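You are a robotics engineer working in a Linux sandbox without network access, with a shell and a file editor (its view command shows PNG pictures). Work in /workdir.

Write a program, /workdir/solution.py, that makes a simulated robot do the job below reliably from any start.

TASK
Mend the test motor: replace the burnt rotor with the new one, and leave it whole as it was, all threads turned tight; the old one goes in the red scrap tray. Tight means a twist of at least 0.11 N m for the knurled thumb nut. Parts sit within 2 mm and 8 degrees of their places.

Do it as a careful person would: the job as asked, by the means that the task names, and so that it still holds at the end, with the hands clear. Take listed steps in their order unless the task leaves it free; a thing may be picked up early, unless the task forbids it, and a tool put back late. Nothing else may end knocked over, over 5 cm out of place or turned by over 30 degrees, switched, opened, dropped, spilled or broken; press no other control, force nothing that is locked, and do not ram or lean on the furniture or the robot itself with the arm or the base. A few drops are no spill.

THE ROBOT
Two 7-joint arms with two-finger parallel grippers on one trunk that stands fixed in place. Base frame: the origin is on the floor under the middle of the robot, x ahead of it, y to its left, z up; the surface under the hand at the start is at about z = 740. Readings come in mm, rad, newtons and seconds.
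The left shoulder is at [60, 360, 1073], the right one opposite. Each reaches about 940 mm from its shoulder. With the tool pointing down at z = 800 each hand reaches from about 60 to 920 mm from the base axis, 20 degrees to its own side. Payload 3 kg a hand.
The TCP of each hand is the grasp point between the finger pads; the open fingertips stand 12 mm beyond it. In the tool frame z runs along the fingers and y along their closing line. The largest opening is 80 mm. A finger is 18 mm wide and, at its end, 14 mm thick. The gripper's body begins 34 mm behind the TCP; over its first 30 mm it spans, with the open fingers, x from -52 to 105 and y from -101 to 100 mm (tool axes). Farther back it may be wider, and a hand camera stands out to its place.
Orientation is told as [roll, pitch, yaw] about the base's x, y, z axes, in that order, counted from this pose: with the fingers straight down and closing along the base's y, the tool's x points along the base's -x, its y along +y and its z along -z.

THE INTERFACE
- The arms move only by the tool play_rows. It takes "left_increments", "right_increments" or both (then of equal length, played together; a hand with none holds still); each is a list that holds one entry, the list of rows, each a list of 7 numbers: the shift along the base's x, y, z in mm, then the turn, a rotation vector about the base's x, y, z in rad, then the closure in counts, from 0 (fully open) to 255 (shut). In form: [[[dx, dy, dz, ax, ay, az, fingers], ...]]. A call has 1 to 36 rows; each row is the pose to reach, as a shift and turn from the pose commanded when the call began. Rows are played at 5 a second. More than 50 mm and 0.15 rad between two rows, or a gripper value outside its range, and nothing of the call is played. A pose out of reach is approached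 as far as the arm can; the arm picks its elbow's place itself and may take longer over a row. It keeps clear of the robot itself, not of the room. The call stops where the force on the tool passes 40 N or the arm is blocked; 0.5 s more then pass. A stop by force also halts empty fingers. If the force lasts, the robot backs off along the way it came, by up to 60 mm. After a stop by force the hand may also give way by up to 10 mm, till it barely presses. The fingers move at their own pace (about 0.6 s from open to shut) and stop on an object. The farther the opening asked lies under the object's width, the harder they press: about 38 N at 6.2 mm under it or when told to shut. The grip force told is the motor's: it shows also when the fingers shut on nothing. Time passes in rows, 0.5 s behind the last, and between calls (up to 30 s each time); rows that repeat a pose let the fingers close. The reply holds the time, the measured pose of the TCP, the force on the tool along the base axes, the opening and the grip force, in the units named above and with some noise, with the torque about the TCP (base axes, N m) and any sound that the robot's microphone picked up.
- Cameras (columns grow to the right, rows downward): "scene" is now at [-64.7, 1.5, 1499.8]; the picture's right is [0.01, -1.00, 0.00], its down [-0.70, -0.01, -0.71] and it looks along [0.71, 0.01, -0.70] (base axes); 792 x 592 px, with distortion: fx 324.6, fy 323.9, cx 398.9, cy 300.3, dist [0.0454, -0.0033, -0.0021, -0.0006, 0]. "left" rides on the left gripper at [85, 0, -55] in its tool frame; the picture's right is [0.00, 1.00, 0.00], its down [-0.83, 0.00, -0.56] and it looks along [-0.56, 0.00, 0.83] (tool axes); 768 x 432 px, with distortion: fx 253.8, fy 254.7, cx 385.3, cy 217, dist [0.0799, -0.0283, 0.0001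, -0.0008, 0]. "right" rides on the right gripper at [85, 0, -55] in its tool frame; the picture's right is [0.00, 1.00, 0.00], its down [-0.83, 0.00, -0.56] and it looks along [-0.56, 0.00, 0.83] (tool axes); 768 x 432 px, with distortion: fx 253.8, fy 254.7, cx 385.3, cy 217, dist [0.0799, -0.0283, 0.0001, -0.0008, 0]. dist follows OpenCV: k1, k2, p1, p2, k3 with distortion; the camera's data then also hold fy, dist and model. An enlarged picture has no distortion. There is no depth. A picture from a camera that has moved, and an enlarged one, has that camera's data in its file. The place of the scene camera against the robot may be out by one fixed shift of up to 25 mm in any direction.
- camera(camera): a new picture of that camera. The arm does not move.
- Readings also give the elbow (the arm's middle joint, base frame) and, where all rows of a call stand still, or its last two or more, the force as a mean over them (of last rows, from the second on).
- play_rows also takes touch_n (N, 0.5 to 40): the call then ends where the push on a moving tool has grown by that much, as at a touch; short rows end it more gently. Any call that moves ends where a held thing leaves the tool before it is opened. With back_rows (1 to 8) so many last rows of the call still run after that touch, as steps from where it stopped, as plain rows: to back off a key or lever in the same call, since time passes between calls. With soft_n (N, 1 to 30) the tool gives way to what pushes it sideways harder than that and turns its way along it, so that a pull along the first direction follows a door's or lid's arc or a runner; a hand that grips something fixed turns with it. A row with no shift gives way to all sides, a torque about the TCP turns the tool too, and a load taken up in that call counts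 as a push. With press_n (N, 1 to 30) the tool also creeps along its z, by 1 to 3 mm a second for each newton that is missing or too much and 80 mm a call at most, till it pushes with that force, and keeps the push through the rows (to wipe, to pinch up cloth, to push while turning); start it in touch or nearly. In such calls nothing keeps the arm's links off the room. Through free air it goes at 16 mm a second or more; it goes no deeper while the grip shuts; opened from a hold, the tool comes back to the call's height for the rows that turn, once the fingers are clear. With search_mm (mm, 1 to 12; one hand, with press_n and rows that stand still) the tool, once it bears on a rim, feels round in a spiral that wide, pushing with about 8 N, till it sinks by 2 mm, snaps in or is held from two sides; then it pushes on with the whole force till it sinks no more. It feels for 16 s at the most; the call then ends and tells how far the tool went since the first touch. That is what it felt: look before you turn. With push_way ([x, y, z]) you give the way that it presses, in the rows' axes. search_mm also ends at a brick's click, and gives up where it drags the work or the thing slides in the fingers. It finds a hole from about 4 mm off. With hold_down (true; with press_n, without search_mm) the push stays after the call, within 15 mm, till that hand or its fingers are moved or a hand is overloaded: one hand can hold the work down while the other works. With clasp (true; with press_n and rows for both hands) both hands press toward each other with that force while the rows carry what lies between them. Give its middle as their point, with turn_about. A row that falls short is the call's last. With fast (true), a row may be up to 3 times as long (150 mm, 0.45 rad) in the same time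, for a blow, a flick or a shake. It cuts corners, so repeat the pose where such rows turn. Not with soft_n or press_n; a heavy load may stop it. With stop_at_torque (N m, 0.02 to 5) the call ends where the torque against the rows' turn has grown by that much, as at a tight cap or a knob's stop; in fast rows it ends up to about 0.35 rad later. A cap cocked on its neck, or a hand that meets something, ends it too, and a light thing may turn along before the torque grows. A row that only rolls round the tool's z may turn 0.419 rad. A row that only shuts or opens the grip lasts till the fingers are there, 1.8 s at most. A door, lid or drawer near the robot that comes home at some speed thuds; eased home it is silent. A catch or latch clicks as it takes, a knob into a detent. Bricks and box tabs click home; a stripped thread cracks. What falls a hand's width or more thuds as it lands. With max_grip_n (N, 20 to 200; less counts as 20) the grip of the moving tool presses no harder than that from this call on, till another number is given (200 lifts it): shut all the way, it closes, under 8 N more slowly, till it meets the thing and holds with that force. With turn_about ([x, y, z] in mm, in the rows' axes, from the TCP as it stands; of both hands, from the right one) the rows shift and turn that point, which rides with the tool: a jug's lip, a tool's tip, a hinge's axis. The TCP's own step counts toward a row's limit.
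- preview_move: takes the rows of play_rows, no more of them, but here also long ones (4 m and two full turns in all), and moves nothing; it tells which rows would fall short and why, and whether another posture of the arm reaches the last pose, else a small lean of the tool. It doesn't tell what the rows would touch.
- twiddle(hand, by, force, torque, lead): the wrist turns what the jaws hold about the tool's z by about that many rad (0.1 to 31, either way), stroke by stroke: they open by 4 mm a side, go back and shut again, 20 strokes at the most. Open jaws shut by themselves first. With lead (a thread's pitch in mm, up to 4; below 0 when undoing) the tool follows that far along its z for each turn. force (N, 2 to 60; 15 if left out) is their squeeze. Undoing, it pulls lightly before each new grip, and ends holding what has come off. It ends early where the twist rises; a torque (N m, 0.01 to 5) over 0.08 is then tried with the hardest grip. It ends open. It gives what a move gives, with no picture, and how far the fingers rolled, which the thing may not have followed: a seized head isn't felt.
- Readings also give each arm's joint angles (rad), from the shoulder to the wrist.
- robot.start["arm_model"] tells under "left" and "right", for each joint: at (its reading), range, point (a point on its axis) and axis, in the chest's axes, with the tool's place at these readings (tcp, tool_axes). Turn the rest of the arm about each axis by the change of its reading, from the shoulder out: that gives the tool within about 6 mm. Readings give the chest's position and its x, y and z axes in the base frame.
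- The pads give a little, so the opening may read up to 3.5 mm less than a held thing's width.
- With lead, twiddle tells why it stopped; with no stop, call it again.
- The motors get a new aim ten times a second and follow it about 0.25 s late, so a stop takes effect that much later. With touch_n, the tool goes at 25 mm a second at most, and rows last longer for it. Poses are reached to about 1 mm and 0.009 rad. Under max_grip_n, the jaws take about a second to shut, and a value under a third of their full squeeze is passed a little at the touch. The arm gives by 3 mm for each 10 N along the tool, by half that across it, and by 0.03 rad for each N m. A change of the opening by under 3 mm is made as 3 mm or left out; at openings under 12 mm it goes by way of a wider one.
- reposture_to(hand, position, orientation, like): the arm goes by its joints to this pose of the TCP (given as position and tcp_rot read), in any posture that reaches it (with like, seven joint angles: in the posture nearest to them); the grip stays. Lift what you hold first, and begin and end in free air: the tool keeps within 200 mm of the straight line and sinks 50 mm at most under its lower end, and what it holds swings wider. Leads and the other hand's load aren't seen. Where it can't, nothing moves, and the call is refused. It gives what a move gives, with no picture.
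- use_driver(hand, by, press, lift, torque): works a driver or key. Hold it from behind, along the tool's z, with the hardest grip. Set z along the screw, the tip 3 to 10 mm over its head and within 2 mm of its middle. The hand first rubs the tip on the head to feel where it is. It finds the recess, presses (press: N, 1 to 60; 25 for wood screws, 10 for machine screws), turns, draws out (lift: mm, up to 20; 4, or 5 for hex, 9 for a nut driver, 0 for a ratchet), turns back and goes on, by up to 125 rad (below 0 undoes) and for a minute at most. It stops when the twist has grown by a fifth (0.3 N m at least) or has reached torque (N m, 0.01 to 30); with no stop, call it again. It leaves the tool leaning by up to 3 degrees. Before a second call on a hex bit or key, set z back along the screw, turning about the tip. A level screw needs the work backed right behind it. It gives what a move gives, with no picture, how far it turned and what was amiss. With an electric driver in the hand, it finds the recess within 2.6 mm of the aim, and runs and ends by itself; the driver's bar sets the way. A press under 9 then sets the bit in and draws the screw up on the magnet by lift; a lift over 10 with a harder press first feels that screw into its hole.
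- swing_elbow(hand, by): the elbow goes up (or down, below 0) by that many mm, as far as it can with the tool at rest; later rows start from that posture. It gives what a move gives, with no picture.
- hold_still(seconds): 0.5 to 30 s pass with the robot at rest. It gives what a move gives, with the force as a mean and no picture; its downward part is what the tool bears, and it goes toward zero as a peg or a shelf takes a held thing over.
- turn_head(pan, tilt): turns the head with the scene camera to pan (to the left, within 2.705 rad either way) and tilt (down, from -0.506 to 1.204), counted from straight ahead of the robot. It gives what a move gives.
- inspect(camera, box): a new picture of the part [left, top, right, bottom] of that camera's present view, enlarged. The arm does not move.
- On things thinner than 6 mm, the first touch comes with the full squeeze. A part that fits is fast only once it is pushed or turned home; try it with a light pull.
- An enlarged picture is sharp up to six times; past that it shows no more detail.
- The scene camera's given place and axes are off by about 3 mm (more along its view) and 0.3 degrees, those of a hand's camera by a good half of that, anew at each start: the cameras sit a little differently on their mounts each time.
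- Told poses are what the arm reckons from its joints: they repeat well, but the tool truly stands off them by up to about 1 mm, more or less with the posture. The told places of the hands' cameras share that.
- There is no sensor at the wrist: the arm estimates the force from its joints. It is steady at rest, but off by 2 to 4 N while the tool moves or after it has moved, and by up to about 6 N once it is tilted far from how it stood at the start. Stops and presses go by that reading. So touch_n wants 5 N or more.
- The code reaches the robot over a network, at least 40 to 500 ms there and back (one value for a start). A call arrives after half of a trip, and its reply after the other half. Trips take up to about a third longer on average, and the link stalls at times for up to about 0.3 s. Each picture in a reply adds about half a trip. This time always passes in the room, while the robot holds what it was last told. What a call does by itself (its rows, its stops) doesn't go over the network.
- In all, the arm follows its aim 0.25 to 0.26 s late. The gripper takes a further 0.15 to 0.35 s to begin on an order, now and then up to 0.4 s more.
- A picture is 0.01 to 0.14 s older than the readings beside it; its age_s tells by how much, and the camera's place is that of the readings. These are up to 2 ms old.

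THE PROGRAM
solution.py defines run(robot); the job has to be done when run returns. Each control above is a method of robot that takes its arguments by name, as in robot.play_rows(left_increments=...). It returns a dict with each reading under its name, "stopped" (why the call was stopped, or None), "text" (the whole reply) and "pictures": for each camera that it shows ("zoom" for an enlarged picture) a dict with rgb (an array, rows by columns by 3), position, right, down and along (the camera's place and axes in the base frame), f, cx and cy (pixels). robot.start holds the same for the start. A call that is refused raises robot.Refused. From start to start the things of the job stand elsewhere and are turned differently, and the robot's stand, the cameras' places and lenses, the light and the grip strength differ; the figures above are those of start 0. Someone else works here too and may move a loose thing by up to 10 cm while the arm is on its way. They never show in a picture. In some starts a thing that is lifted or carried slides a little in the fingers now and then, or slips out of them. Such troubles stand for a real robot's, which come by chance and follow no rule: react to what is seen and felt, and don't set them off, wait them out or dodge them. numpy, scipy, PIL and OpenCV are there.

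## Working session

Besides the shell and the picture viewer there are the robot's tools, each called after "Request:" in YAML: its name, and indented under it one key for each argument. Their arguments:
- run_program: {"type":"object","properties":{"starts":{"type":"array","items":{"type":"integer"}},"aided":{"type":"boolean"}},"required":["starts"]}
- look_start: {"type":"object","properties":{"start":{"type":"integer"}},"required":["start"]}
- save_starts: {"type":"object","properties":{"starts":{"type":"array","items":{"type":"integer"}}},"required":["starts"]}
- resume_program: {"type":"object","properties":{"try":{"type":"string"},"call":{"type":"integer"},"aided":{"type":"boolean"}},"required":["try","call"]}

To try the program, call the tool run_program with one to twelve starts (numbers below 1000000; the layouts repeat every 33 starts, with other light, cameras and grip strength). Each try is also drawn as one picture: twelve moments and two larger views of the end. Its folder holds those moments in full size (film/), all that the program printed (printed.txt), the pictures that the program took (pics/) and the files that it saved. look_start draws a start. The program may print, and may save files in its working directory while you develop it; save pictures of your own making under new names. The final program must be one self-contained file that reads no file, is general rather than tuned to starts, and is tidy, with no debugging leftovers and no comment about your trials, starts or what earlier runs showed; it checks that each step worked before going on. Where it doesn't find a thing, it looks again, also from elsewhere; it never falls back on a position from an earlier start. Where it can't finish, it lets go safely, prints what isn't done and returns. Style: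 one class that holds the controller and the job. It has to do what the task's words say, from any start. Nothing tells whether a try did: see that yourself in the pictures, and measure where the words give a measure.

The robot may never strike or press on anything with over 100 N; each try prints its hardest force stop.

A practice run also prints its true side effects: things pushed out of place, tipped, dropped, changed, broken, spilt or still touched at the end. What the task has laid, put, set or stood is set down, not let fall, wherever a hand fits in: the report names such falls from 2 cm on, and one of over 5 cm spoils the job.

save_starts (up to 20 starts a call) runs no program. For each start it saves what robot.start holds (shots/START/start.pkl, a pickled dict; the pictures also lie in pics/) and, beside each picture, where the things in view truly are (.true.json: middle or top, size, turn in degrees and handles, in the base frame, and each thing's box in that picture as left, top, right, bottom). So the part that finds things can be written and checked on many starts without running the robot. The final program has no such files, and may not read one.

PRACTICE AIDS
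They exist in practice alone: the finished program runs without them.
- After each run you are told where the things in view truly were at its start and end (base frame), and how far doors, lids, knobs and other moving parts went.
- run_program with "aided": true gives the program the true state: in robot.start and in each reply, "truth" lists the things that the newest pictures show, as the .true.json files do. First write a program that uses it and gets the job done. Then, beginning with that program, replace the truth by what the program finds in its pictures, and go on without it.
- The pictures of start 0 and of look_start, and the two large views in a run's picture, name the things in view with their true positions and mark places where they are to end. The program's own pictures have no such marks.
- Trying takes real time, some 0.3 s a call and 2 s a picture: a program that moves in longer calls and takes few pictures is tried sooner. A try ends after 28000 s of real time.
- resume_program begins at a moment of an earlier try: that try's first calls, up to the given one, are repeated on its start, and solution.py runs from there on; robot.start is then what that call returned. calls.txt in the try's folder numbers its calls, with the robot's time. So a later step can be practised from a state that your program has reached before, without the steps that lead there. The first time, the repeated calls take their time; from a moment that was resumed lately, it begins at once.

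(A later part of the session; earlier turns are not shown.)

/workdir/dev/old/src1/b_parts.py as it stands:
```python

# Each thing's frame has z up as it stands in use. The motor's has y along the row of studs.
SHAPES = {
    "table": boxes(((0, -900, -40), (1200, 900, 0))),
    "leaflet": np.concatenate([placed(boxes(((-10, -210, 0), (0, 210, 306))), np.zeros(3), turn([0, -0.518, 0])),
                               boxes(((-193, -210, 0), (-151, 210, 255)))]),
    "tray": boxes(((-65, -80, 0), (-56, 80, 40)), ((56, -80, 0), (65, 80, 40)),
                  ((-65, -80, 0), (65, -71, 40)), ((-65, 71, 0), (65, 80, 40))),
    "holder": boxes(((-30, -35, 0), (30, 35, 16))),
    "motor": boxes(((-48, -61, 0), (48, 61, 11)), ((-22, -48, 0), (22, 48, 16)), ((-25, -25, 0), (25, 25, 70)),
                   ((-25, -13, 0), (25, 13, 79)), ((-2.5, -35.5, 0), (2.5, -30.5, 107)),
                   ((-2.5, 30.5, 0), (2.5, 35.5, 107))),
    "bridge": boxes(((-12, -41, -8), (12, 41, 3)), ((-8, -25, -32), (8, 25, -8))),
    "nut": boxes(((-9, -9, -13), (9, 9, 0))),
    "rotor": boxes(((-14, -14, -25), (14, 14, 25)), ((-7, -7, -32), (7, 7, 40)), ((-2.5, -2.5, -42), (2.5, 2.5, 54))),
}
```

```bash
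cd /workdir/dev; ls; wc -l src/*; cat src/a_head.py src/b_parts.py
```

```text
an1.py
cat.py
dbg.py
e1.py
e2.py
e3.py
e4.py
e5.py
e6.py
e7.py
e8.py
e9.py
fake.py
geo.py
kin0.py
kin1.py
mk.sh
off.py
old
src
t1.py
t2.py
t3.py
t4.py
t5.py
t6.py
t7.py
t8.py
viz.py
xlib.py
  160 src/a_head.py
  120 src/b_parts.py
  220 src/b_sight.py
  242 src/c_motion.py
  742 total
"""Mend the test motor: change its burnt rotor for the new one and close it up again.

Lengths are in mm and angles in rad, in the robot's base frame. A pose is a pair (p, R).
Things are found by fitting their shapes to the pictures of the hand cameras. A step that goes
wrong raises RuntimeError; it is taken up again once all that was lost has been found.
"""
from types import SimpleNamespace

import cv2
import numpy as np
from scipy.spatial.transform import Rotation

HANDS = ("left", "right")
SIDE = {"left": 1, "right": -1}
TABLE = 740.0
UP = np.array([0.0, 0.0, 1.0])
EYE = np.eye(3)
DOWN = np.diag([-1.0, 1.0, -1.0])
FLIP = np.diag([-1.0, -1.0, 1.0])
REST_POSE = {hand: (np.array([600.0, 440.0 * SIDE[hand], 1080.0]), DOWN) for hand in HANDS}
SURVEY_POSE = {hand: (np.array([585.0, 170.0 * SIDE[hand], 1080.0]), DOWN) for hand in HANDS}


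# ---- Geometry

def unit(v):
    v = np.asarray(v, float)
    return v / np.linalg.norm(v, axis=-1, keepdims=True)


def turn(rotvec):
    return Rotation.from_rotvec(rotvec).as_matrix()


def rotvec(R):
    return Rotation.from_matrix(R).as_rotvec()


def wrap(angle):
    return (angle + np.pi) % (2 * np.pi) - np.pi


def level(angle):
    return np.stack([np.cos(angle), np.sin(angle), np.zeros_like(angle)], -1)


def swing(a, b):
    """The rotation vector that takes one direction to another by the shortest way."""
    axis = np.cross(a, b)
    size = np.linalg.norm(axis)
    return axis * np.arctan2(size, a @ b) / max(size, 1e-9)


def upright(yaw):
    """The tool pointing down."""
    return turn(UP * yaw) @ DOWN


def slanted(azimuth, tilt):
    """The tool coming in from the side of the azimuth, with its camera on that side."""
    return turn(UP * azimuth) @ turn([0, tilt, 0]) @ FLIP @ DOWN


def compose(a, b):
    return a[0] + a[1] @ b[0], a[1] @ b[1]


def inverse(pose):
    return -pose[1].T @ pose[0], pose[1].T


def raised(pose, by):
    return pose[0] + UP * by, pose[1]


def backed(pose, by):
    return pose[0] - pose[1][:, 2] * by, pose[1]


def apart(a, b):
    """The distance between two poses and the angle between their z axes."""
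    return np.linalg.norm(a[0] - b[0]), np.linalg.norm(swing(a[1][:, 2], b[1][:, 2]))


def lean_and_yaw(R):
    """Splits a tool orientation so that R = turn(lean) @ upright(yaw)."""
    lean = swing(-UP, R[:, 2])
    rest = turn(-lean) @ R @ DOWN
    return lean, np.arctan2(rest[1, 0], rest[0, 0])


def line(start, end, laps=0, step=40.0):
    """Poses from start to end, one row apart; laps adds whole turns of the wrist."""
    (lean0, yaw0), (lean1, yaw1) = lean_and_yaw(start[1]), lean_and_yaw(end[1])
    shift, lean, yaw = end[0] - start[0], lean1 - lean0, wrap(yaw1 - yaw0) + 2 * np.pi * laps
    count = int(max(np.linalg.norm(shift) / step, (np.linalg.norm(lean) + abs(yaw)) / 0.14)) + 1
    return [(start[0] + shift * f, turn(lean0 + lean * f) @ upright(yaw0 + yaw * f))
            for f in np.arange(1, count + 1) / count]


def boxes(*corners):
    """Boxes from pairs of opposite corners; the rows of one are middle, half sizes and three axes."""
    low, high = np.array(corners, float).transpose(1, 0, 2)
    return np.array([[(a + b) / 2, np.abs(b - a) / 2, *EYE] for a, b in zip(low, high)])


def placed(shape, p, R):
    """The boxes of a shape at one pose or at many."""
    out = np.einsum("...ij,bkj->...bki", R, shape)
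    out[..., 0, :] += np.asarray(p)[..., None, :]
    out[..., 1, :] = shape[:, 1]
    return out


def heights(b):
    """The lowest and the highest z of each box."""
    half = (np.abs(b[..., 2:, 2]) * b[..., 1, :]).sum(-1)
    return b[..., 0, 2] - half, b[..., 0, 2] + half


def box_gap(a, b):
    """The widest gap along a separating axis between each box of a and each of b; rough from 20 mm on."""
    axes = b[:, 2:].reshape(-1, 3).T
    reach = (np.abs(a[..., 2:, :] @ axes) * a[..., 1, :, None]).sum(-2) + b[:, 1].ravel()
    gaps = np.abs(a[..., 0, :] @ axes - (b[:, 2:] @ b[:, 0, :, None]).ravel()) - reach
    gaps = gaps.reshape(*a.shape[:-2], len(b), 3).max(-1)
    close = np.nonzero(gaps < 20)
    a, b = a[close[:-1]], b[close[-1]]
    axes = np.concatenate([a[:, 2:], np.cross(a[:, 2:, None], b[:, None, 2:]).reshape(-1, 9, 3)], 1)
    size = np.linalg.norm(axes, axis=-1)
    reach = sum(np.abs(axes @ box[:, 2:].swapaxes(1, 2)) @ box[:, 1, :, None] for box in (a, b))
    gap = (np.abs(axes @ (b[:, 0] - a[:, 0])[..., None]) - reach)[..., 0]
    gaps[close] = np.maximum(gaps[close], np.where(size > 1e-3, gap / np.maximum(size, 1e-3), -np.inf).max(-1))
    return gaps


def point_gap(p, b):
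    """The signed distance from each point to each box."""
    along = p @ b[:, 2:].reshape(-1, 3).T - (b[:, 2:] @ b[:, 0, :, None]).ravel()
    d = np.abs(along).reshape(*p.shape[:-1], len(b), 3) - b[:, 1]
    return np.linalg.norm(np.maximum(d, 0), axis=-1) + np.minimum(d.max(-1), 0)


# ---- The robot's shape

def finger_boxes(opening):
    return boxes(*[((-wide, side * opening / 2, back), (wide, side * (opening / 2 + thick), front))
                   for side in (-1, 1)
                   for wide, thick, back, front in ((9, 14, -8, 12), (10, 21, -20, -8), (11, 27, -34, -20))])


# The hand with its camera, in the tool frame.
HAND = boxes(((-24, -101, -60), (24, 101, -34)), ((-33, -101, -126), (33, 101, -60)),
             ((-52, -25, -100), (-20, 25, -45)), ((62, -22, -85), (105, 22, -34)),
             ((20, -10, -105), (80, 10, -50)))
# Balls round the right arm: the joint each follows, its place from the wrist with all joints at zero, its radius.
LINKS = np.array([(3, 82, 0, -384, 72), (3, 40, 0, -330, 62), (4, 0, 0, -265, 57), (4, 0, 10, -210, 56),
                  (4, 0, 45, -160, 48), (4, 0, 70, -120, 42), (4, 0, 85, -80, 40), (4, 0, 85, -40, 45),
                  (4, 0, 80, 0, 52), (5, 0, 10, 0, 56), (5, -44, 0, -10, 55), (5, -88, 0, -45, 48),
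                  (5, -88, 0, 20, 48), (6, -88, 0, 70, 47), (6, -148, 0, 85, 30), (6, -28, 0, 85, 30)])


# ---- The things

MAT, RED, COPPER, BRASS, PALE, DARK, STEEL, PRINT, ANY = range(9)


def block(colour, low, high, R=EYE):
    """A convex piece is a colour, a lower and an upper ring of corners, and the box round them."""
    ring = [(low[0], low[1]), (high[0], low[1]), (high[0], high[1]), (low[0], high[1])]
    rings = np.array([[(*corner, z) for corner in ring] for z in (low[2], high[2])], float)
    return moved([(colour, rings, boxes((low, high))[0])], (0, 0, 0), R)


def disc(colour, low, high, radius, upper_radius=None, at=(0, 0)):
    ring = level(np.arange(20) * np.pi / 10)
    rings = np.array([ring * r * 1.008 + (*at, z) for z, r in ((low, radius), (high, upper_radius or radius))])
    return [(colour, rings, boxes((rings.min((0, 1)), rings.max((0, 1))))[0])]


def moved(pieces, p, R=EYE):
    return [(colour, rings @ R.T + p, placed(box[None], p, R)[0]) for colour, rings, box in pieces]


def paired(pieces):
    return pieces + moved(pieces, (0, 0, 0), FLIP)


def solid(pieces):
    """The faces, edges and boxes of a thing that is made of convex pieces."""
    normals, corners, ends, sides, sharp, first = [], [], [], [], [], []
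    for _, (low, high), _ in pieces:
        n, start = len(low), len(normals)
        first.append(start)
        floor = unit(np.cross(low[2] - low[0], low[1] - low[0]))
        normals += [*unit(np.cross(np.roll(low, -1, 0) - low, high - low)), floor, -floor]
        corners += [*low, low[0], high[0]]
        for i in range(n):
            ends += [(low[i - 1], low[i]), (high[i - 1], high[i]), (low[i], high[i])]
            sides += [(start + (i - 1) % n, start + other) for other in (n, n + 1, i)]
            sharp += [True, True, n == 4]
    return SimpleNamespace(normals=np.array(normals), offsets=np.multiply(normals, corners).sum(1), first=first,
                           ends=np.array(ends), sides=np.array(sides), sharp=np.array(sharp),
                           colours=np.array([piece[0] for piece in pieces]),
                           boxes=np.array([piece[2] for piece in pieces]),
                           radius=np.linalg.norm(ends, axis=-1).max())


def rotor(winding):
    return (disc(STEEL, -42, 54.3, 2.3) + disc(PALE, -31.2, -25, 5) + disc(winding, -25, -22.5, 5, 11)
            + disc(winding, -22.5, -16.3, 11, 13.3) + disc(STEEL, -16.3, 16.3, 14)
            + disc(winding, 16.3, 23.3, 13.3, 11.2) + disc(winding, 23.3, 26.2, 11.2, 5) + disc(winding, 26.2, 39.5, 7))


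def grip(p, R, width, cost=0.0):
    """The tool's pose in a part's frame and the part's width there. Parts are fitted with grips of no cost."""
    return SimpleNamespace(pose=(np.array(p, float), R), width=width, cost=cost)


# Each thing's frame has z up as it stands in use. The studs lie along the motor's y.
STUD, PITCH, THREAD = 33.0, 0.8, 4.9
NUTS = ("left nut", "right nut")
BIG_THINGS = ("leaflet", "tray", "holder")
SEATS = {"burnt rotor": (0, 0, 52.3), "new rotor": (0, 0, 52.3), "bridge": (0, 0, 102),
         "left nut": (0, STUD, 108.5), "right nut": (0, -STUD, 108.5)}
LYING = turn([0, -np.pi / 2, 0])
PIECES = {
    "table": block(MAT, (0, -560, -40), (1090, 560, 0)) + block(ANY, (0, -1500, -40), (1800, 1500, -0.1)),
    "leaflet": (block(PRINT, (-3, -210, 0), (0, 210, 306), turn([0, -0.518, 0]))
                + block(PRINT, (-193, -210, 0), (-151, 210, 255))),
    "tray": (block(RED, (-65, -80, 0), (65, 80, 3))
             + paired(block(RED, (60, -80, 0), (65, 80, 40)) + block(RED, (-65, 75, 0), (65, 80, 40))
                      + block(RED, (60, -86, 35), (71, 86, 40)) + block(RED, (-71, 75, 35), (71, 86, 40)))),
    "holder": block(PALE, (-30, -35, 0), (30, 35, 16)) + disc(DARK, 15, 16.1, 3),
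    "base": (block(PALE, (-47.5, -61, 0), (47.5, 61, 8))
             + paired(block(BRASS, (16, -48, 8), (22, 48, 16)) + block(BRASS, (-22, 42, 8), (22, 48, 16)))),
    "motor": (block(PALE, (-14, -41, 8), (14, 41, 16)) + block(STEEL, (-10, -28, 16), (10, 28, 32))
              + disc(DARK, 32, 70, 25) + disc(DARK, 69, 70.1, 16)
              + paired(moved(disc(COPPER, -10.5, 10.5, 3.3), (20.5, 0, 75.5), turn([np.pi / 2, 0, 0]))
                       + disc(STEEL, 16, 99, 2.4, at=(0, STUD)) + disc(PALE, 99, 105.8, 2.5, at=(0, STUD))
                       + disc(PALE, 105.8, 107, 2.5, 1.4, (0, STUD)))),
    "bridge": (block(PALE, (-12, -41, -8), (12, 41, 0)) + disc(COPPER, 0, 3, 8) + disc(STEEL, 2, 3.1, 2.7)
               + paired(block(STEEL, (-8, 17, -32), (8, 25, -8)) + disc(STEEL, -8.1, 0.1, 3.1, at=(0, STUD)))),
    "burnt rotor": rotor(DARK),
    "new rotor": rotor(COPPER),
    **{nut: disc(BRASS, -6.5, 6.5, 8.8) + disc(BRASS, -6.6, 6.6, 2.5) for nut in NUTS},
}
PIECES["whole"] = PIECES["base"] + PIECES["motor"] + [
    piece for name in ("bridge", *NUTS) for piece in moved(PIECES[name], SEATS[name])]
SHAPES = {name: solid(pieces) for name, pieces in PIECES.items()}
# The colour by which each thing is picked out.
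KEYS = {"leaflet": PRINT, "tray": RED, "whole": BRASS, "holder": PALE, "bridge": PALE,
        "burnt rotor": DARK, "new rotor": COPPER, **{nut: BRASS for nut in NUTS}}
# How each kind of part lies on a flat top, as height and axes; it is worked with from the first.
RESTS = {"nut": [(6.5, EYE), (9, LYING)], "rotor": [(14.3, LYING)],
         "bridge": [(32, EYE), (12, turn([0, -1.65, 0])), (3, DOWN), (38.5, turn([-0.98, 0, 0]))]}
# Turns that leave each kind of part as it is.
SAME = {"nut": [turn(UP * a) @ over for over in (EYE, DOWN) for a in np.arange(12) * np.pi / 6],
        "rotor": [turn(UP * a) for a in np.arange(24) * np.pi / 12], "bridge": [EYE]}
GRIPS = {
    "nut": [grip((0, 0, 10.5), DOWN, 18)]
    + [grip(p, slanted(0, tilt) @ roll, 18, cost) for roll in (EYE, FLIP)
       for p, tilt, cost in (((5.5, 0, 5.5), np.pi / 4, 2), ((3, 0, 9), 0.35, 1), ((7, 0, 0), np.pi / 2, 3))]
    + [grip((6, 0, 0), slanted(0, np.pi / 2) @ turn(UP * np.pi / 2), 13, 3)],
    "rotor": [grip((2, 0, 44), slanted(0, np.pi / 4), 14)]
    + [grip((0, 0, 0), turn([skew, 0, 0]) @ slanted(0, np.pi / 2 + tilt) @ roll,
            28 / np.cos(skew) + 18 * abs(np.tan(skew)), 1 + 5 * abs(skew) + 4 * abs(tilt))
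       for skew in (0, 0.26, -0.26, 0.52, -0.52) for tilt in (0, 0.35, -0.35, 0.7, -0.7) for roll in (EYE, FLIP)],
    "bridge": [grip((0, y, 0), slanted(np.pi / 2, tilt) @ roll, 24, 3 * abs(tilt) + abs(y) / 10)
               for y in (0, 20, -20) for tilt in (0, 0.4, -0.4, 0.75, -0.75) for roll in (EYE, FLIP)]
    + [grip(half @ p, half @ slanted(0, tilt) @ roll, 50, 2) for half in (EYE, FLIP) for roll in (EYE, FLIP)
       for p, tilt in (((9.5, 0, -26.5), np.pi / 4), ((4, 0, -25), np.pi / 2), ((3, 0, -26), 3 * np.pi / 4),
                       ((0, 0, -24), np.pi))]
    + [grip((side * 3, 0, -2.5), slanted(0, side * np.pi / 2) @ turn(UP * roll), 11, 3)
       for side in (1, -1) for roll in (np.pi / 2, -np.pi / 2)],
}


def kind(name):
    return name.split()[-1]
```

```bash
cd /workdir/dev; cat src/b_sight.py src/c_motion.py
```

```text
# ---- Pictures

def optics(picture):
    """The camera's data of a picture, with pixel centres at whole numbers."""
    return SimpleNamespace(place=np.array(picture["position"], float),
                           axes=np.array([picture["right"], picture["down"], picture["along"]], float),
                           focal=np.array([picture["f"], picture.get("fy", picture["f"])]),
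                           middle=np.array([picture["cx"], picture["cy"]]) - 0.5,
                           dist=picture.get("dist", (0, 0)), size=np.array(picture["rgb"].shape[1::-1]))


def project(view, points):
    """The pixels of points, and their depths."""
    seen = (points - view.place) @ view.axes.T
    depth = seen[..., 2]
    flat = seen[..., :2] / np.maximum(depth, 1.0)[..., None]
    square = np.minimum((flat ** 2).sum(-1, keepdims=True), 2.5)
    return flat * (1 + view.dist[0] * square + view.dist[1] * square ** 2) * view.focal + view.middle, depth


def rays(view, pixels):
    """The ways from the camera through pixels, per unit of depth."""
    bent = (pixels - view.middle) / view.focal
    flat = bent
    for _ in range(4):
        square = np.minimum((flat ** 2).sum(-1, keepdims=True), 2.5)
        flat = bent / (1 + view.dist[0] * square + view.dist[1] * square ** 2)
    return flat @ view.axes[:2] + view.axes[2]


def cast(origin, ways, scene):
    """For each ray the depth, the colour and the number of the first (shape, p, R) of the scene that it meets."""
    depth, colour, which = np.full(len(ways), np.inf), np.full(len(ways), ANY), np.full(len(ways), -1)
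    for number, (shape, p, R) in enumerate(scene):
        near = np.flatnonzero(np.linalg.norm(np.cross(unit(ways), p - origin), axis=1) < shape.radius)
        normals = shape.normals @ R.T
        slope = ways[near] @ normals.T + 1e-12
        reach = (shape.offsets - normals @ (origin - p)) / slope
        enter = np.maximum.reduceat(np.where(slope < 0, reach, -np.inf), shape.first, 1)
        leave = np.minimum.reduceat(np.where(slope > 0, reach, np.inf), shape.first, 1)
        enter[(enter > leave) | (enter < 0)] = np.inf
        nearer = enter.min(1) < depth[near]
        near, enter = near[nearer], enter[nearer]
        depth[near], colour[near], which[near] = enter.min(1), shape.colours[enter.argmin(1)], number
    return depth, colour, which


def outline(view, shape, p, R, spacing):
    """Points about so far apart on the shape's edges that face the camera, and the edges' ways."""
    facing = (shape.normals @ (R.T @ (view.place - p)) > shape.offsets)[shape.sides]
    a, b = (shape.ends[(facing[:, 0] != facing[:, 1]) | facing[:, 0] & shape.sharp] @ R.T + p).swapaxes(0, 1)
    ends = np.cumsum(np.linalg.norm(b - a, axis=1))
    along = np.arange(spacing / 2, ends[-1], spacing)
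    edge = np.searchsorted(ends, along)
    way = unit(b - a)[edge]
    return b[edge] - way * (ends[edge] - along)[:, None], way


def ramp(value, none, full):
    return np.clip((value - none) / (full - none), 0, 1)


def tones(rgb):
    """Warmth, greenness and brightness; a colour cast shifts each by a constant."""
    red, green, blue = np.log(rgb + 6.0).transpose(2, 0, 1)
    return np.dstack([red - blue, green - (red + blue) / 2, (red + green + blue) / 3])


def colour_shares(rgb, mat):
    """How well each pixel goes with each colour, from 0 to 1, given the tones of the bench mat."""
    warmth, green, bright = (tones(rgb) - mat).transpose(2, 0, 1)
    thing, strong = ramp(warmth, 0.18, 0.36), ramp(warmth, 0.7, 1.0)
    hue = green / np.maximum(warmth - 0.5, 0.3)
    red, grey = ramp(hue, -0.2, -0.4), thing * (1 - strong)
    return np.dstack([1 - thing, strong * red, strong * (1 - red) * ramp(hue, 0.24, 0.17),
                      strong * ramp(hue, 0.12, 0.2), grey * ramp(bright, -0.5, -0.1), grey * ramp(bright, 0.3, -0.1),
                      grey, thing, np.ones_like(grey)]).astype(np.float32)


def inside(view, pixels, depth, margin=0):
    return (depth > 20) & (pixels >= margin).all(-1) & (pixels <= view.size - 1 - margin).all(-1)


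def nearest(view, pixels):
    """The row and the column of each point in the picture."""
    column, row = np.moveaxis(np.clip(pixels + 0.5, 0, view.size - 1).astype(int), -1, 0)
    return row, column


def backdrop(view, scene, stride=3):
    """The depth at each pixel if only the scene were there, and how well the picture goes with that."""
    grid = np.stack(np.meshgrid(*(np.arange(n)[1::stride] for n in view.size)), -1)
    depth, colour, which = cast(view.place, rays(view, grid.reshape(-1, 2)), scene + view.own)
    depth[(which < 0) | (which >= len(scene))] = 0
    rows, columns = (np.minimum(np.arange(n) // stride, m - 1) for n, m in zip(view.size[::-1], grid.shape))
    depth, colour = (a.reshape(grid.shape[:2])[rows][:, columns] for a in (depth, colour))
    return depth, np.take_along_axis(view.shares, colour[..., None], 2)[..., 0]


def skin(shape, R, rng, count):
    """Points on what shows of a shape's lowest 120 mm from above and in front, and their colours."""
    points, colours = [], []
    corners = shape.ends.reshape(-1, 3) @ R.T
    for eye in (level(np.arange(6) * np.pi / 3) * 0.8 + UP) * 2000:
        ways = unit(rng.uniform(corners.min(0), corners.max(0), (3 * count, 3)) - eye)
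        depth, colour, which = cast(eye, ways, [(shape, np.zeros(3), R)])
        points.append(eye + ways[which == 0] * depth[which == 0, None])
        colours.append(colour[which == 0])
    points, colours = np.concatenate(points), np.concatenate(colours)
    order = rng.permutation(np.flatnonzero((points[:, 2] < 120) & (points[:, 0] > -100)))[:count]
    return points[order], colours[order]


def search(views, scene, shape, key, rests, allowed, free):
    """Likely poses of a shape, best first. Trials start from the rests (a height and axes, turned about the
    vertical) at pixels of the key colour that the scene doesn't account for; free ones may then rise and tip."""
    rng = np.random.default_rng(0)
    behind = [backdrop(view, scene) for view in views]
    spread = np.array([1, 1, free, free, free, 1]) * np.repeat([shape.radius / 2, 1], 3)

    def evidence(p, R, points, colours):
        world = p[:, None] + points @ R.swapaxes(1, 2)
        weight, total = np.where(colours == key, 2.0, 1.0), 0.0
        for view, (far, explained) in zip(views, behind):
            pixels, depth = project(view, world)
            at = nearest(view, pixels)
            gain = 1.7 * view.shares[(*at, colours)] - 0.7 - explained[at]
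            total = total + (gain * (inside(view, pixels, depth) & (depth < far[at] + 5))) @ weight
        return np.where(allowed(p, R), total / weight.sum() / len(views), -9.0)

    found = []
    for height, rest in rests:
        points, colours = skin(shape, rest, rng, 500 if shape.radius > 200 else 150)
        p, R = np.zeros((0, 3)), np.zeros((0, 3, 3))
        for view, (far, explained) in zip(views, behind):
            seeds = np.argwhere((view.shares[..., key] - explained > 0.5) & (far > 0))[:, ::-1]
            if len(seeds) and key in colours:
                count = 6000 // len(views)
                ways, yaws = rays(view, rng.choice(seeds, count)), turn(rng.uniform(-np.pi, np.pi, (count, 1)) * UP)
                spots = (yaws @ rng.choice(points[colours == key], count)[..., None])[..., 0]
                places = view.place + ways * ((height + spots[:, 2] - view.place[2]) / ways[:, 2])[:, None] - spots
                keep = allowed(places, yaws)
                p, R = np.concatenate([p, places[keep]]), np.concatenate([R, yaws[keep]])
        marks = evidence(p, R, points, colours)
        for _ in range(3):
            if not len(p) or marks.max() < -0.5:
                break
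            at, axes = p[marks.argmax()], R[marks.argmax()]
            marks[(np.linalg.norm(p - at, axis=1) < shape.radius) & (R[:, :, 0] @ axes[:, 0] > 0.7)] = -9
            for size in 0.25 * 0.8 ** np.arange(12):
                steps = np.vstack([np.zeros(6), size * spread * rng.normal(size=(80, 6))])
                near_p, near_R = at + steps[:, :3], turn(steps[:, 3:]) @ axes
                gains = evidence(near_p, near_R, points, colours)
                at, axes = near_p[gains.argmax()], near_R[gains.argmax()]
            found.append((gains.max(), (at, axes @ rest)))
    return [pose for mark, pose in sorted(found, key=lambda entry: -entry[0])[:5] if mark > 0]


def edges(view, scene, shape, p, R, reach):
    """Looks for the shape's edges within reach of their places. For each point it returns how a change of pose
    moves it, how far off the edge is, how clear that edge is, and whether two colours should meet there."""
    scale = max(np.linalg.norm(p - view.place), 50) / view.focal[0]
    points, ways = outline(view, shape, p, R, max(3 * scale, shape.radius / 80))
    pixels, depth = project(view, points)
    scene = scene + view.own + [(shape, p, R)]
    keep = np.flatnonzero(inside(view, pixels, depth, 4))
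    keep = keep[cast(view.place, (points[keep] - view.place) / depth[keep, None], scene)[0] > depth[keep] - 0.3]
    if not len(keep):
        return np.zeros((0, 6)), *np.zeros((3, 0))
    points, ways, pixels = points[keep], ways[keep], pixels[keep]
    across = unit((project(view, points + 0.1 * ways)[0] - pixels + 1e-9) @ [[0, 1], [-1, 0]])
    slope = np.stack([((project(view, points + 0.1 * axis)[0] - pixels) * across).sum(1) * 10 for axis in EYE], 1)
    pitch = 1 / np.linalg.norm(slope, axis=1)
    colours = [cast(view.place, rays(view, pixels + side * across), scene)[1] for side in (-1.5, 1.5)]
    steps = np.arange(-int(reach / scale) - 5, int(reach / scale) + 6)
    lines = pixels[:, None] + steps[:, None] * across[:, None]
    rgb = cv2.remap(view.rgb, lines.astype(np.float32), None, cv2.INTER_LINEAR, borderMode=cv2.BORDER_REPLICATE)
    first, second = (view.shares[(*nearest(view, lines), colour[:, None])] for colour in colours)
    contrast = np.linalg.norm(rgb[:, 2:] - rgb[:, :-2], axis=-1)[:, 1:-1] / np.sqrt(rgb.sum(-1) + 30)[:, 2:-2]
    index = np.arange(len(points))
    agrees = first[:, :-4] * second[:, 4:]
    best = (np.sqrt(contrast) * (agrees + 0.15) * np.exp(-(steps[2:-2] / steps[-1]) ** 2))[:, 1:-1].argmax(1) + 1
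    for _ in range(2):
        best = np.clip(best + contrast[index[:, None], best[:, None] + [-1, 0, 1]].argmax(1) - 1, 1, len(steps) - 6)
    before, peak, after = contrast[index[:, None], best[:, None] + [-1, 0, 1]].T
    off = steps[best + 2] + np.clip((after - before) / np.maximum(4 * peak - 2 * before - 2 * after, 1e-6), -1, 1)
    clear = ramp(peak, 0.15, 0.8) * (peak >= np.maximum(before, after)) * (0.8 * agrees[index, best] + 0.2)
    return (np.c_[slope, np.cross(points - p, slope)] * pitch[:, None], off * pitch, clear,
            (colours[0] != colours[1]).astype(float))


def fit(views, scene, shape, pose, spread, reach=4.0):
    """Fits a shape to the edges in the views; spread is the doubt in the pose's shift and turn.
    Returns the pose and the share of its outline that was found."""
    p, R = pose
    pixel = min(np.linalg.norm(p - view.place) / view.focal[0] for view in views)
    for reach in reach * np.array([1, 0.6, 0.3, 0.15]):
        effect, off, clear, border = map(np.concatenate, zip(*(edges(view, scene, shape, p, R, reach) for view in views)))
        weight = clear * (0.4 + 0.6 * border) * 30 / max(len(off), 150) / max(pixel, 0.2) ** 2
        step, strayed = np.zeros(6), np.r_[p - pose[0], rotvec(R @ pose[1].T)]
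        for width in max(reach, 2 * pixel) * np.array([1, 0.7, 0.5, 0.4]):
            rows = effect.T * weight / (1 + ((off - effect @ step) / width) ** 2) ** 2
            step = np.linalg.solve(rows @ effect + np.diag(1 / np.square(spread)), rows @ off - strayed / np.square(spread))
        p, R = p + step[:3], turn(step[3:]) @ R
    found = clear * (np.abs(off - effect @ step) < 0.5 + 1.5 * pixel)
    return (p, R), found @ border / max(border.sum(), 15)


def pad_shape(opening):
    """The sides of the pads and their backing that face the hand's camera."""
    return solid([piece for side in (-1, 1) for colour, inner, outer in ((DARK, 0, 9.4), (PALE, 9.4, 14.2))
                  for low, high in [sorted((side * (opening / 2 + inner), side * (opening / 2 + outer)))]
                  for piece in block(colour, (8.9, low, -6), (9, high, 8.9))])


def finger_shape(opening):
    return solid(paired(block(DARK, (-9, opening / 2, -6), (9, opening / 2 + 14.5, 10))
                        + block(PALE, (-11, opening / 2, -60), (11, 75, -6))))


class MotorRepair:
    def __init__(self, robot):
        self.robot = robot
        self.state = robot.start
        self.arms = {hand: self.arm_model(hand) for hand in HANDS}
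        self.cameras = {hand: self.camera_model(hand) for hand in HANDS}
        self.aim = {hand: self.pose(hand) for hand in HANDS}
        self.free_moves = {hand: 1 for hand in HANDS}
        self.opening = {hand: 50.0 for hand in HANDS}
        self.held = {hand: None for hand in HANDS}
        self.working = HANDS[0]
        self.things = {"table": (UP * TABLE, EYE)}
        self.missing = {}

    # ---- The arms' model

    def arm_model(self, hand):
        told = self.robot.start["arm_model"][hand]
        chest, axes = np.array(self.state["chest position"]), np.array(self.state["chest axes"])
        arm = {"at": np.array(told["at"]), "range": np.array(told["range"]),
               "point": told["point"] @ axes + chest, "axis": unit(told["axis"] @ axes),
               "tcp": told["tcp"] @ axes + chest, "tool": (told["tool_axes"] @ axes).T}
        R, t = self.chain(arm, np.zeros(7))
        balls = R[5] @ arm["point"][5] + t[5] + LINKS[:, 1:4] * [1, -SIDE[hand], 1]
        arm["balls"] = np.einsum("kji,kj->ki", R[LINKS[:, 0]], balls - t[LINKS[:, 0]])
        return arm

    @staticmethod
    def chain(arm, q):
        """How each link has turned and shifted from the model's posture at the joint angles q."""
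        steps = turn((arm["axis"] * (q - arm["at"])[..., None]).reshape(-1, 3)).reshape(*q.shape, 3, 3)
        R, t = [EYE], [np.zeros(3)]
        for i in range(7):
            R.append(R[-1] @ steps[..., i, :, :])
            t.append(t[-1] + (R[-2] - R[-1]) @ arm["point"][i])
        return np.stack(R[1:], -3), np.stack(t[1:], -2)

    def balls(self, hand, q):
        R, t = self.chain(self.arms[hand], q)
        link = LINKS[:, 0]
        return np.einsum("...kij,kj->...ki", R[..., link, :, :], self.arms[hand]["balls"]) + t[..., link, :]

    def miss(self, hand, q, p, R):
        """The way from the tool to the pose (in m and rad) and what each joint does to the tool."""
        arm = self.arms[hand]
        turns, shifts = self.chain(arm, q)
        last = turns[..., 6, :, :]
        tcp = last @ arm["tcp"] + shifts[..., 6, :]
        axes = np.einsum("...kij,kj->...ki", turns, arm["axis"])
        points = np.einsum("...kij,kj->...ki", turns, arm["point"]) + shifts
        error = np.concatenate([(p - tcp) / 1000, rotvec(R @ (last @ arm["tool"]).swapaxes(-1, -2))], -1)
        return error, np.concatenate([np.cross(axes, tcp[..., None, :] - points) / 1000, axes], -1)

    @staticmethod
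    def joint_step(error, effect):
        step = (effect @ np.linalg.solve(effect.swapaxes(-1, -2) @ effect + 1e-5 * np.eye(6), error[..., None]))[..., 0]
        return step * 0.3 / np.maximum(np.abs(step).max(-1, keepdims=True), 0.3)

    def joint_room(self, hand, q):
        """How far the posture is from a joint's end, a stretched elbow and a straight wrist."""
        low, high = self.arms[hand]["range"].T
        return np.minimum(np.minimum(q - low, high - q).min(-1), np.minimum(q[..., 3] - 0.55, q[..., 5] - 0.25))

    def postures(self, hand, p, R):
        """Joint angles with the elbow up for many poses, and their joint room (below 0: out of reach)."""
        arm = self.arms[hand]
        q = np.tile([0, 0.6, 0, 1.5, 0, 1.0, 0], (len(p), 1))
        out = p - arm["point"][0]
        q[:, 0] = np.arctan2(out[:, 1], out[:, 0]) * arm["axis"][0, 2]
        error, effect = self.miss(hand, q, p, R)
        q[:, 6] = (error[:, 3:] * effect[:, 6, 3:]).sum(1)
        for _ in range(25):
            error, effect = self.miss(hand, q, p, R)
            effect[:, 2] = 0
            q += self.joint_step(error, effect)
            q[:, 3] = np.maximum(q[:, 3], 0.55)
        middle = arm["range"][6].mean()
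        q[:, 6] = middle + wrap(q[:, 6] - middle)
        return q, np.where(np.abs(error).max(1) < 5e-4, self.joint_room(hand, q), -1.0)

    def trace(self, hand, q, poses):
        """The joint angles that the robot will take along the poses, or None where it can't follow."""
        path = []
        for p, R in poses:
            for _ in range(3):
                error, effect = self.miss(hand, q, p, R)
                q = q + self.joint_step(error, effect)
            if np.abs(error).max() > 2e-3 or self.joint_room(hand, q) < -0.02:
                return None
            path.append(q)

    # ---- Clearance

    def scene(self, *skip):
        return [(SHAPES[name], *pose) for name, pose in self.things.items() if name not in skip]

    def obstacles(self, *skip):
        return np.concatenate([placed(shape.boxes, p, R) for shape, p, R in self.scene(*skip)])

    def arm_boxes(self, hand):
        balls = list(zip(self.balls(hand, self.joints(hand)), LINKS[:, 4]))[2::2]
        return np.concatenate([placed(np.concatenate([HAND, finger_boxes(80)]), *self.pose(hand)),
                               boxes(*[(middle - radius, middle + radius) for middle, radius in balls])])

    def clearance(self, hand, q, p, R, tips, around, bonus=0.0):
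        """The least gap at each pose. The arm's counts a third, as its shape is less sure;
        the tips' gap to what lies wholly beneath them gets the bonus."""
        gap = (point_gap(self.balls(hand, q), around).min(-1) - LINKS[:, 4]).min(-1) / 3
        near = around[point_gap(p, around).min(0) < 200]
        if not len(near):
            return gap
        tips = placed(tips, p, R)
        beneath = heights(near)[1] < heights(tips)[0][..., None] - 1
        return np.min([gap, box_gap(placed(HAND, p, R), near).min((1, 2)),
                       (box_gap(tips, near) + bonus * beneath).min((1, 2))], 0)

    def rate(self, hand, poses, opening, *skip):
        """A mark for each pose, about the clearance in mm; below 0 it is unfit."""
        marks = np.full(len(poses), -99.0)
        around = self.obstacles(*skip)
        for i in range(0, len(poses), 200):
            p, R = map(np.array, zip(*poses[i:i + 200]))
            q, room = self.postures(hand, p, R)
            ok = np.flatnonzero(room > 0)
            if len(ok):
                gaps = self.clearance(hand, q[ok], p[ok], R[ok], finger_boxes(opening), around, 10.0)
                marks[i + ok] = np.minimum(gaps, 50 * room[ok])
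        return marks

    # ---- Moving

    def call(self, control, **arguments):
        self.state = getattr(self.robot, control)(**arguments)
        return self.state["stopped"]

    def pose(self, hand):
        return (np.array(self.state[hand + "_position"], float),
                Rotation.from_euler("xyz", self.state[hand + "_tcp_rot"]).as_matrix() @ DOWN)

    def joints(self, hand):
        return np.array(self.state[hand + "_joint angles"], float)

    def width(self, hand):
        return self.state[hand + "_gripper_width"]

    def row(self, hand, shift=(0, 0, 0), spin=(0, 0, 0)):
        return [*map(float, shift), *map(float, spin), float(np.clip((80 - self.opening[hand]) * 255 / 80, 0, 255))]

    def reset_aim(self, hand):
        self.aim[hand], self.free_moves[hand] = self.pose(hand), 1

    def rows(self, hand, rows, **options):
        """Plays rows and keeps track of the pose commanded, which the measured one scatters round."""
        p, R = self.aim[hand]
        p, R = p + rows[-1][:3], turn(rows[-1][3:6]) @ R
        stopped = self.call("play_rows", **{hand + "_increments": [rows]}, **options)
        at, axes = self.pose(hand)
        if stopped or "press_n" in options or np.linalg.norm(at - p) > 2:
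            self.reset_aim(hand)
        else:
            share = max(1 / self.free_moves[hand], 0.2)
            self.aim[hand] = p + share * (at - p), turn(share * rotvec(axes @ R.T)) @ R
            self.free_moves[hand] += 1
        load = self.held[hand]
        if load and (self.width(hand) < load.width / 2 or "left the tool" in (stopped or "")):
            self.held[hand] = None
            self.lose(load.name, compose((at, axes), inverse(load.pose)))
        return stopped

    def play(self, hand, poses, **options):
        """Goes through the poses. A stop is a fault, unless a touch was reckoned with."""
        for i in range(0, len(poses), 21):
            at, axes = self.aim[hand]
            stopped = self.rows(hand, [self.row(hand, p - at, rotvec(R @ axes.T)) for p, R in poses[i:i + 21]], **options)
            if stopped and "touch_n" in options:
                return
            if stopped:
                self.missing.update({name: self.things[name] for name in BIG_THINGS if name in self.things})
                raise RuntimeError("the %s arm was stopped: %s" % (hand, stopped))

    def move(self, hand, pose, step=40.0, **options):
        self.play(hand, line(self.aim[hand], pose, step=step), **options)

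    def feel(self, hand, pose):
        """Goes slowly to a pose, but no farther than a touch; returns the distance left."""
        self.move(hand, pose, 5.0, touch_n=10)
        return apart(self.pose(hand), pose)[0]

    def jaws(self, hand, opening):
        self.opening[hand] = opening
        self.rows(hand, [self.row(hand)])

    def route(self, hand, goal):
        """The lowest way to the pose that is clear of everything, or None."""
        start, q, load = self.aim[hand], self.joints(hand), self.held[hand]
        tips, step = finger_boxes(max(self.opening[hand], self.width(hand))), 25.0 if load else 40.0
        if load:
            tips = np.concatenate([tips, placed(SHAPES[load.name].boxes, *inverse(load.pose))])
        around = np.concatenate([self.obstacles(), self.arm_boxes(HANDS[hand == "left"])])
        best, best_gap = None, 0.0
        lowest = max(start[0][2], goal[0][2])
        above = [TABLE + height for height in (70, 110, 145, 190, 240, 330, 400) if TABLE + height > lowest + 10]
        for height in [None, lowest] + above:
            for laps in (0, 1, -1):
                if height is None:
                    poses = line(start, goal, laps, step)
                else:
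                    up, over = ((np.append(p[:2], height), R) for p, R in (start, goal))
                    poses = line(start, up, 0, step) + line(up, over, laps, step) + line(over, goal, 0, step)
                path = self.trace(hand, q, poses)
                if path is None:
                    continue
                gaps = self.clearance(hand, np.vstack([q, path]), *map(np.array, zip(start, *poses)), tips, around)
                gap = gaps.min() - min(gaps[0], gaps[-1], 15.0) + 15.0 if gaps[1:].min() >= min(gaps[0] - 0.5, 0) else -1.0
                if gap >= 14:
                    return poses
                if gap > best_gap:
                    best, best_gap = poses, gap
                break
        return best

    def travel(self, hand, *goals):
        """Goes through free air to the first of the poses that it finds a way to, and returns its number."""
        for _ in range(2):
            if abs(self.joints(hand)[2]) > 0.35:
                self.call("swing_elbow", hand=hand, by=300)
            for number, goal in enumerate(goals[:6]):
                poses = self.route(hand, goal)
                if poses:
                    self.play(hand, poses)
                    return number
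            self.play(hand, self.route(hand, REST_POSE[hand]) or line(self.aim[hand], raised(self.aim[hand], 40)))
        raise RuntimeError("the %s arm finds no clear way" % hand)

    def take_turn(self, hand):
        """Gets the other arm out of the way."""
        other, self.working = HANDS[hand == "left"], hand
        if apart(self.aim[other], REST_POSE[other])[0] > 20:
            self.travel(other, REST_POSE[other])
```

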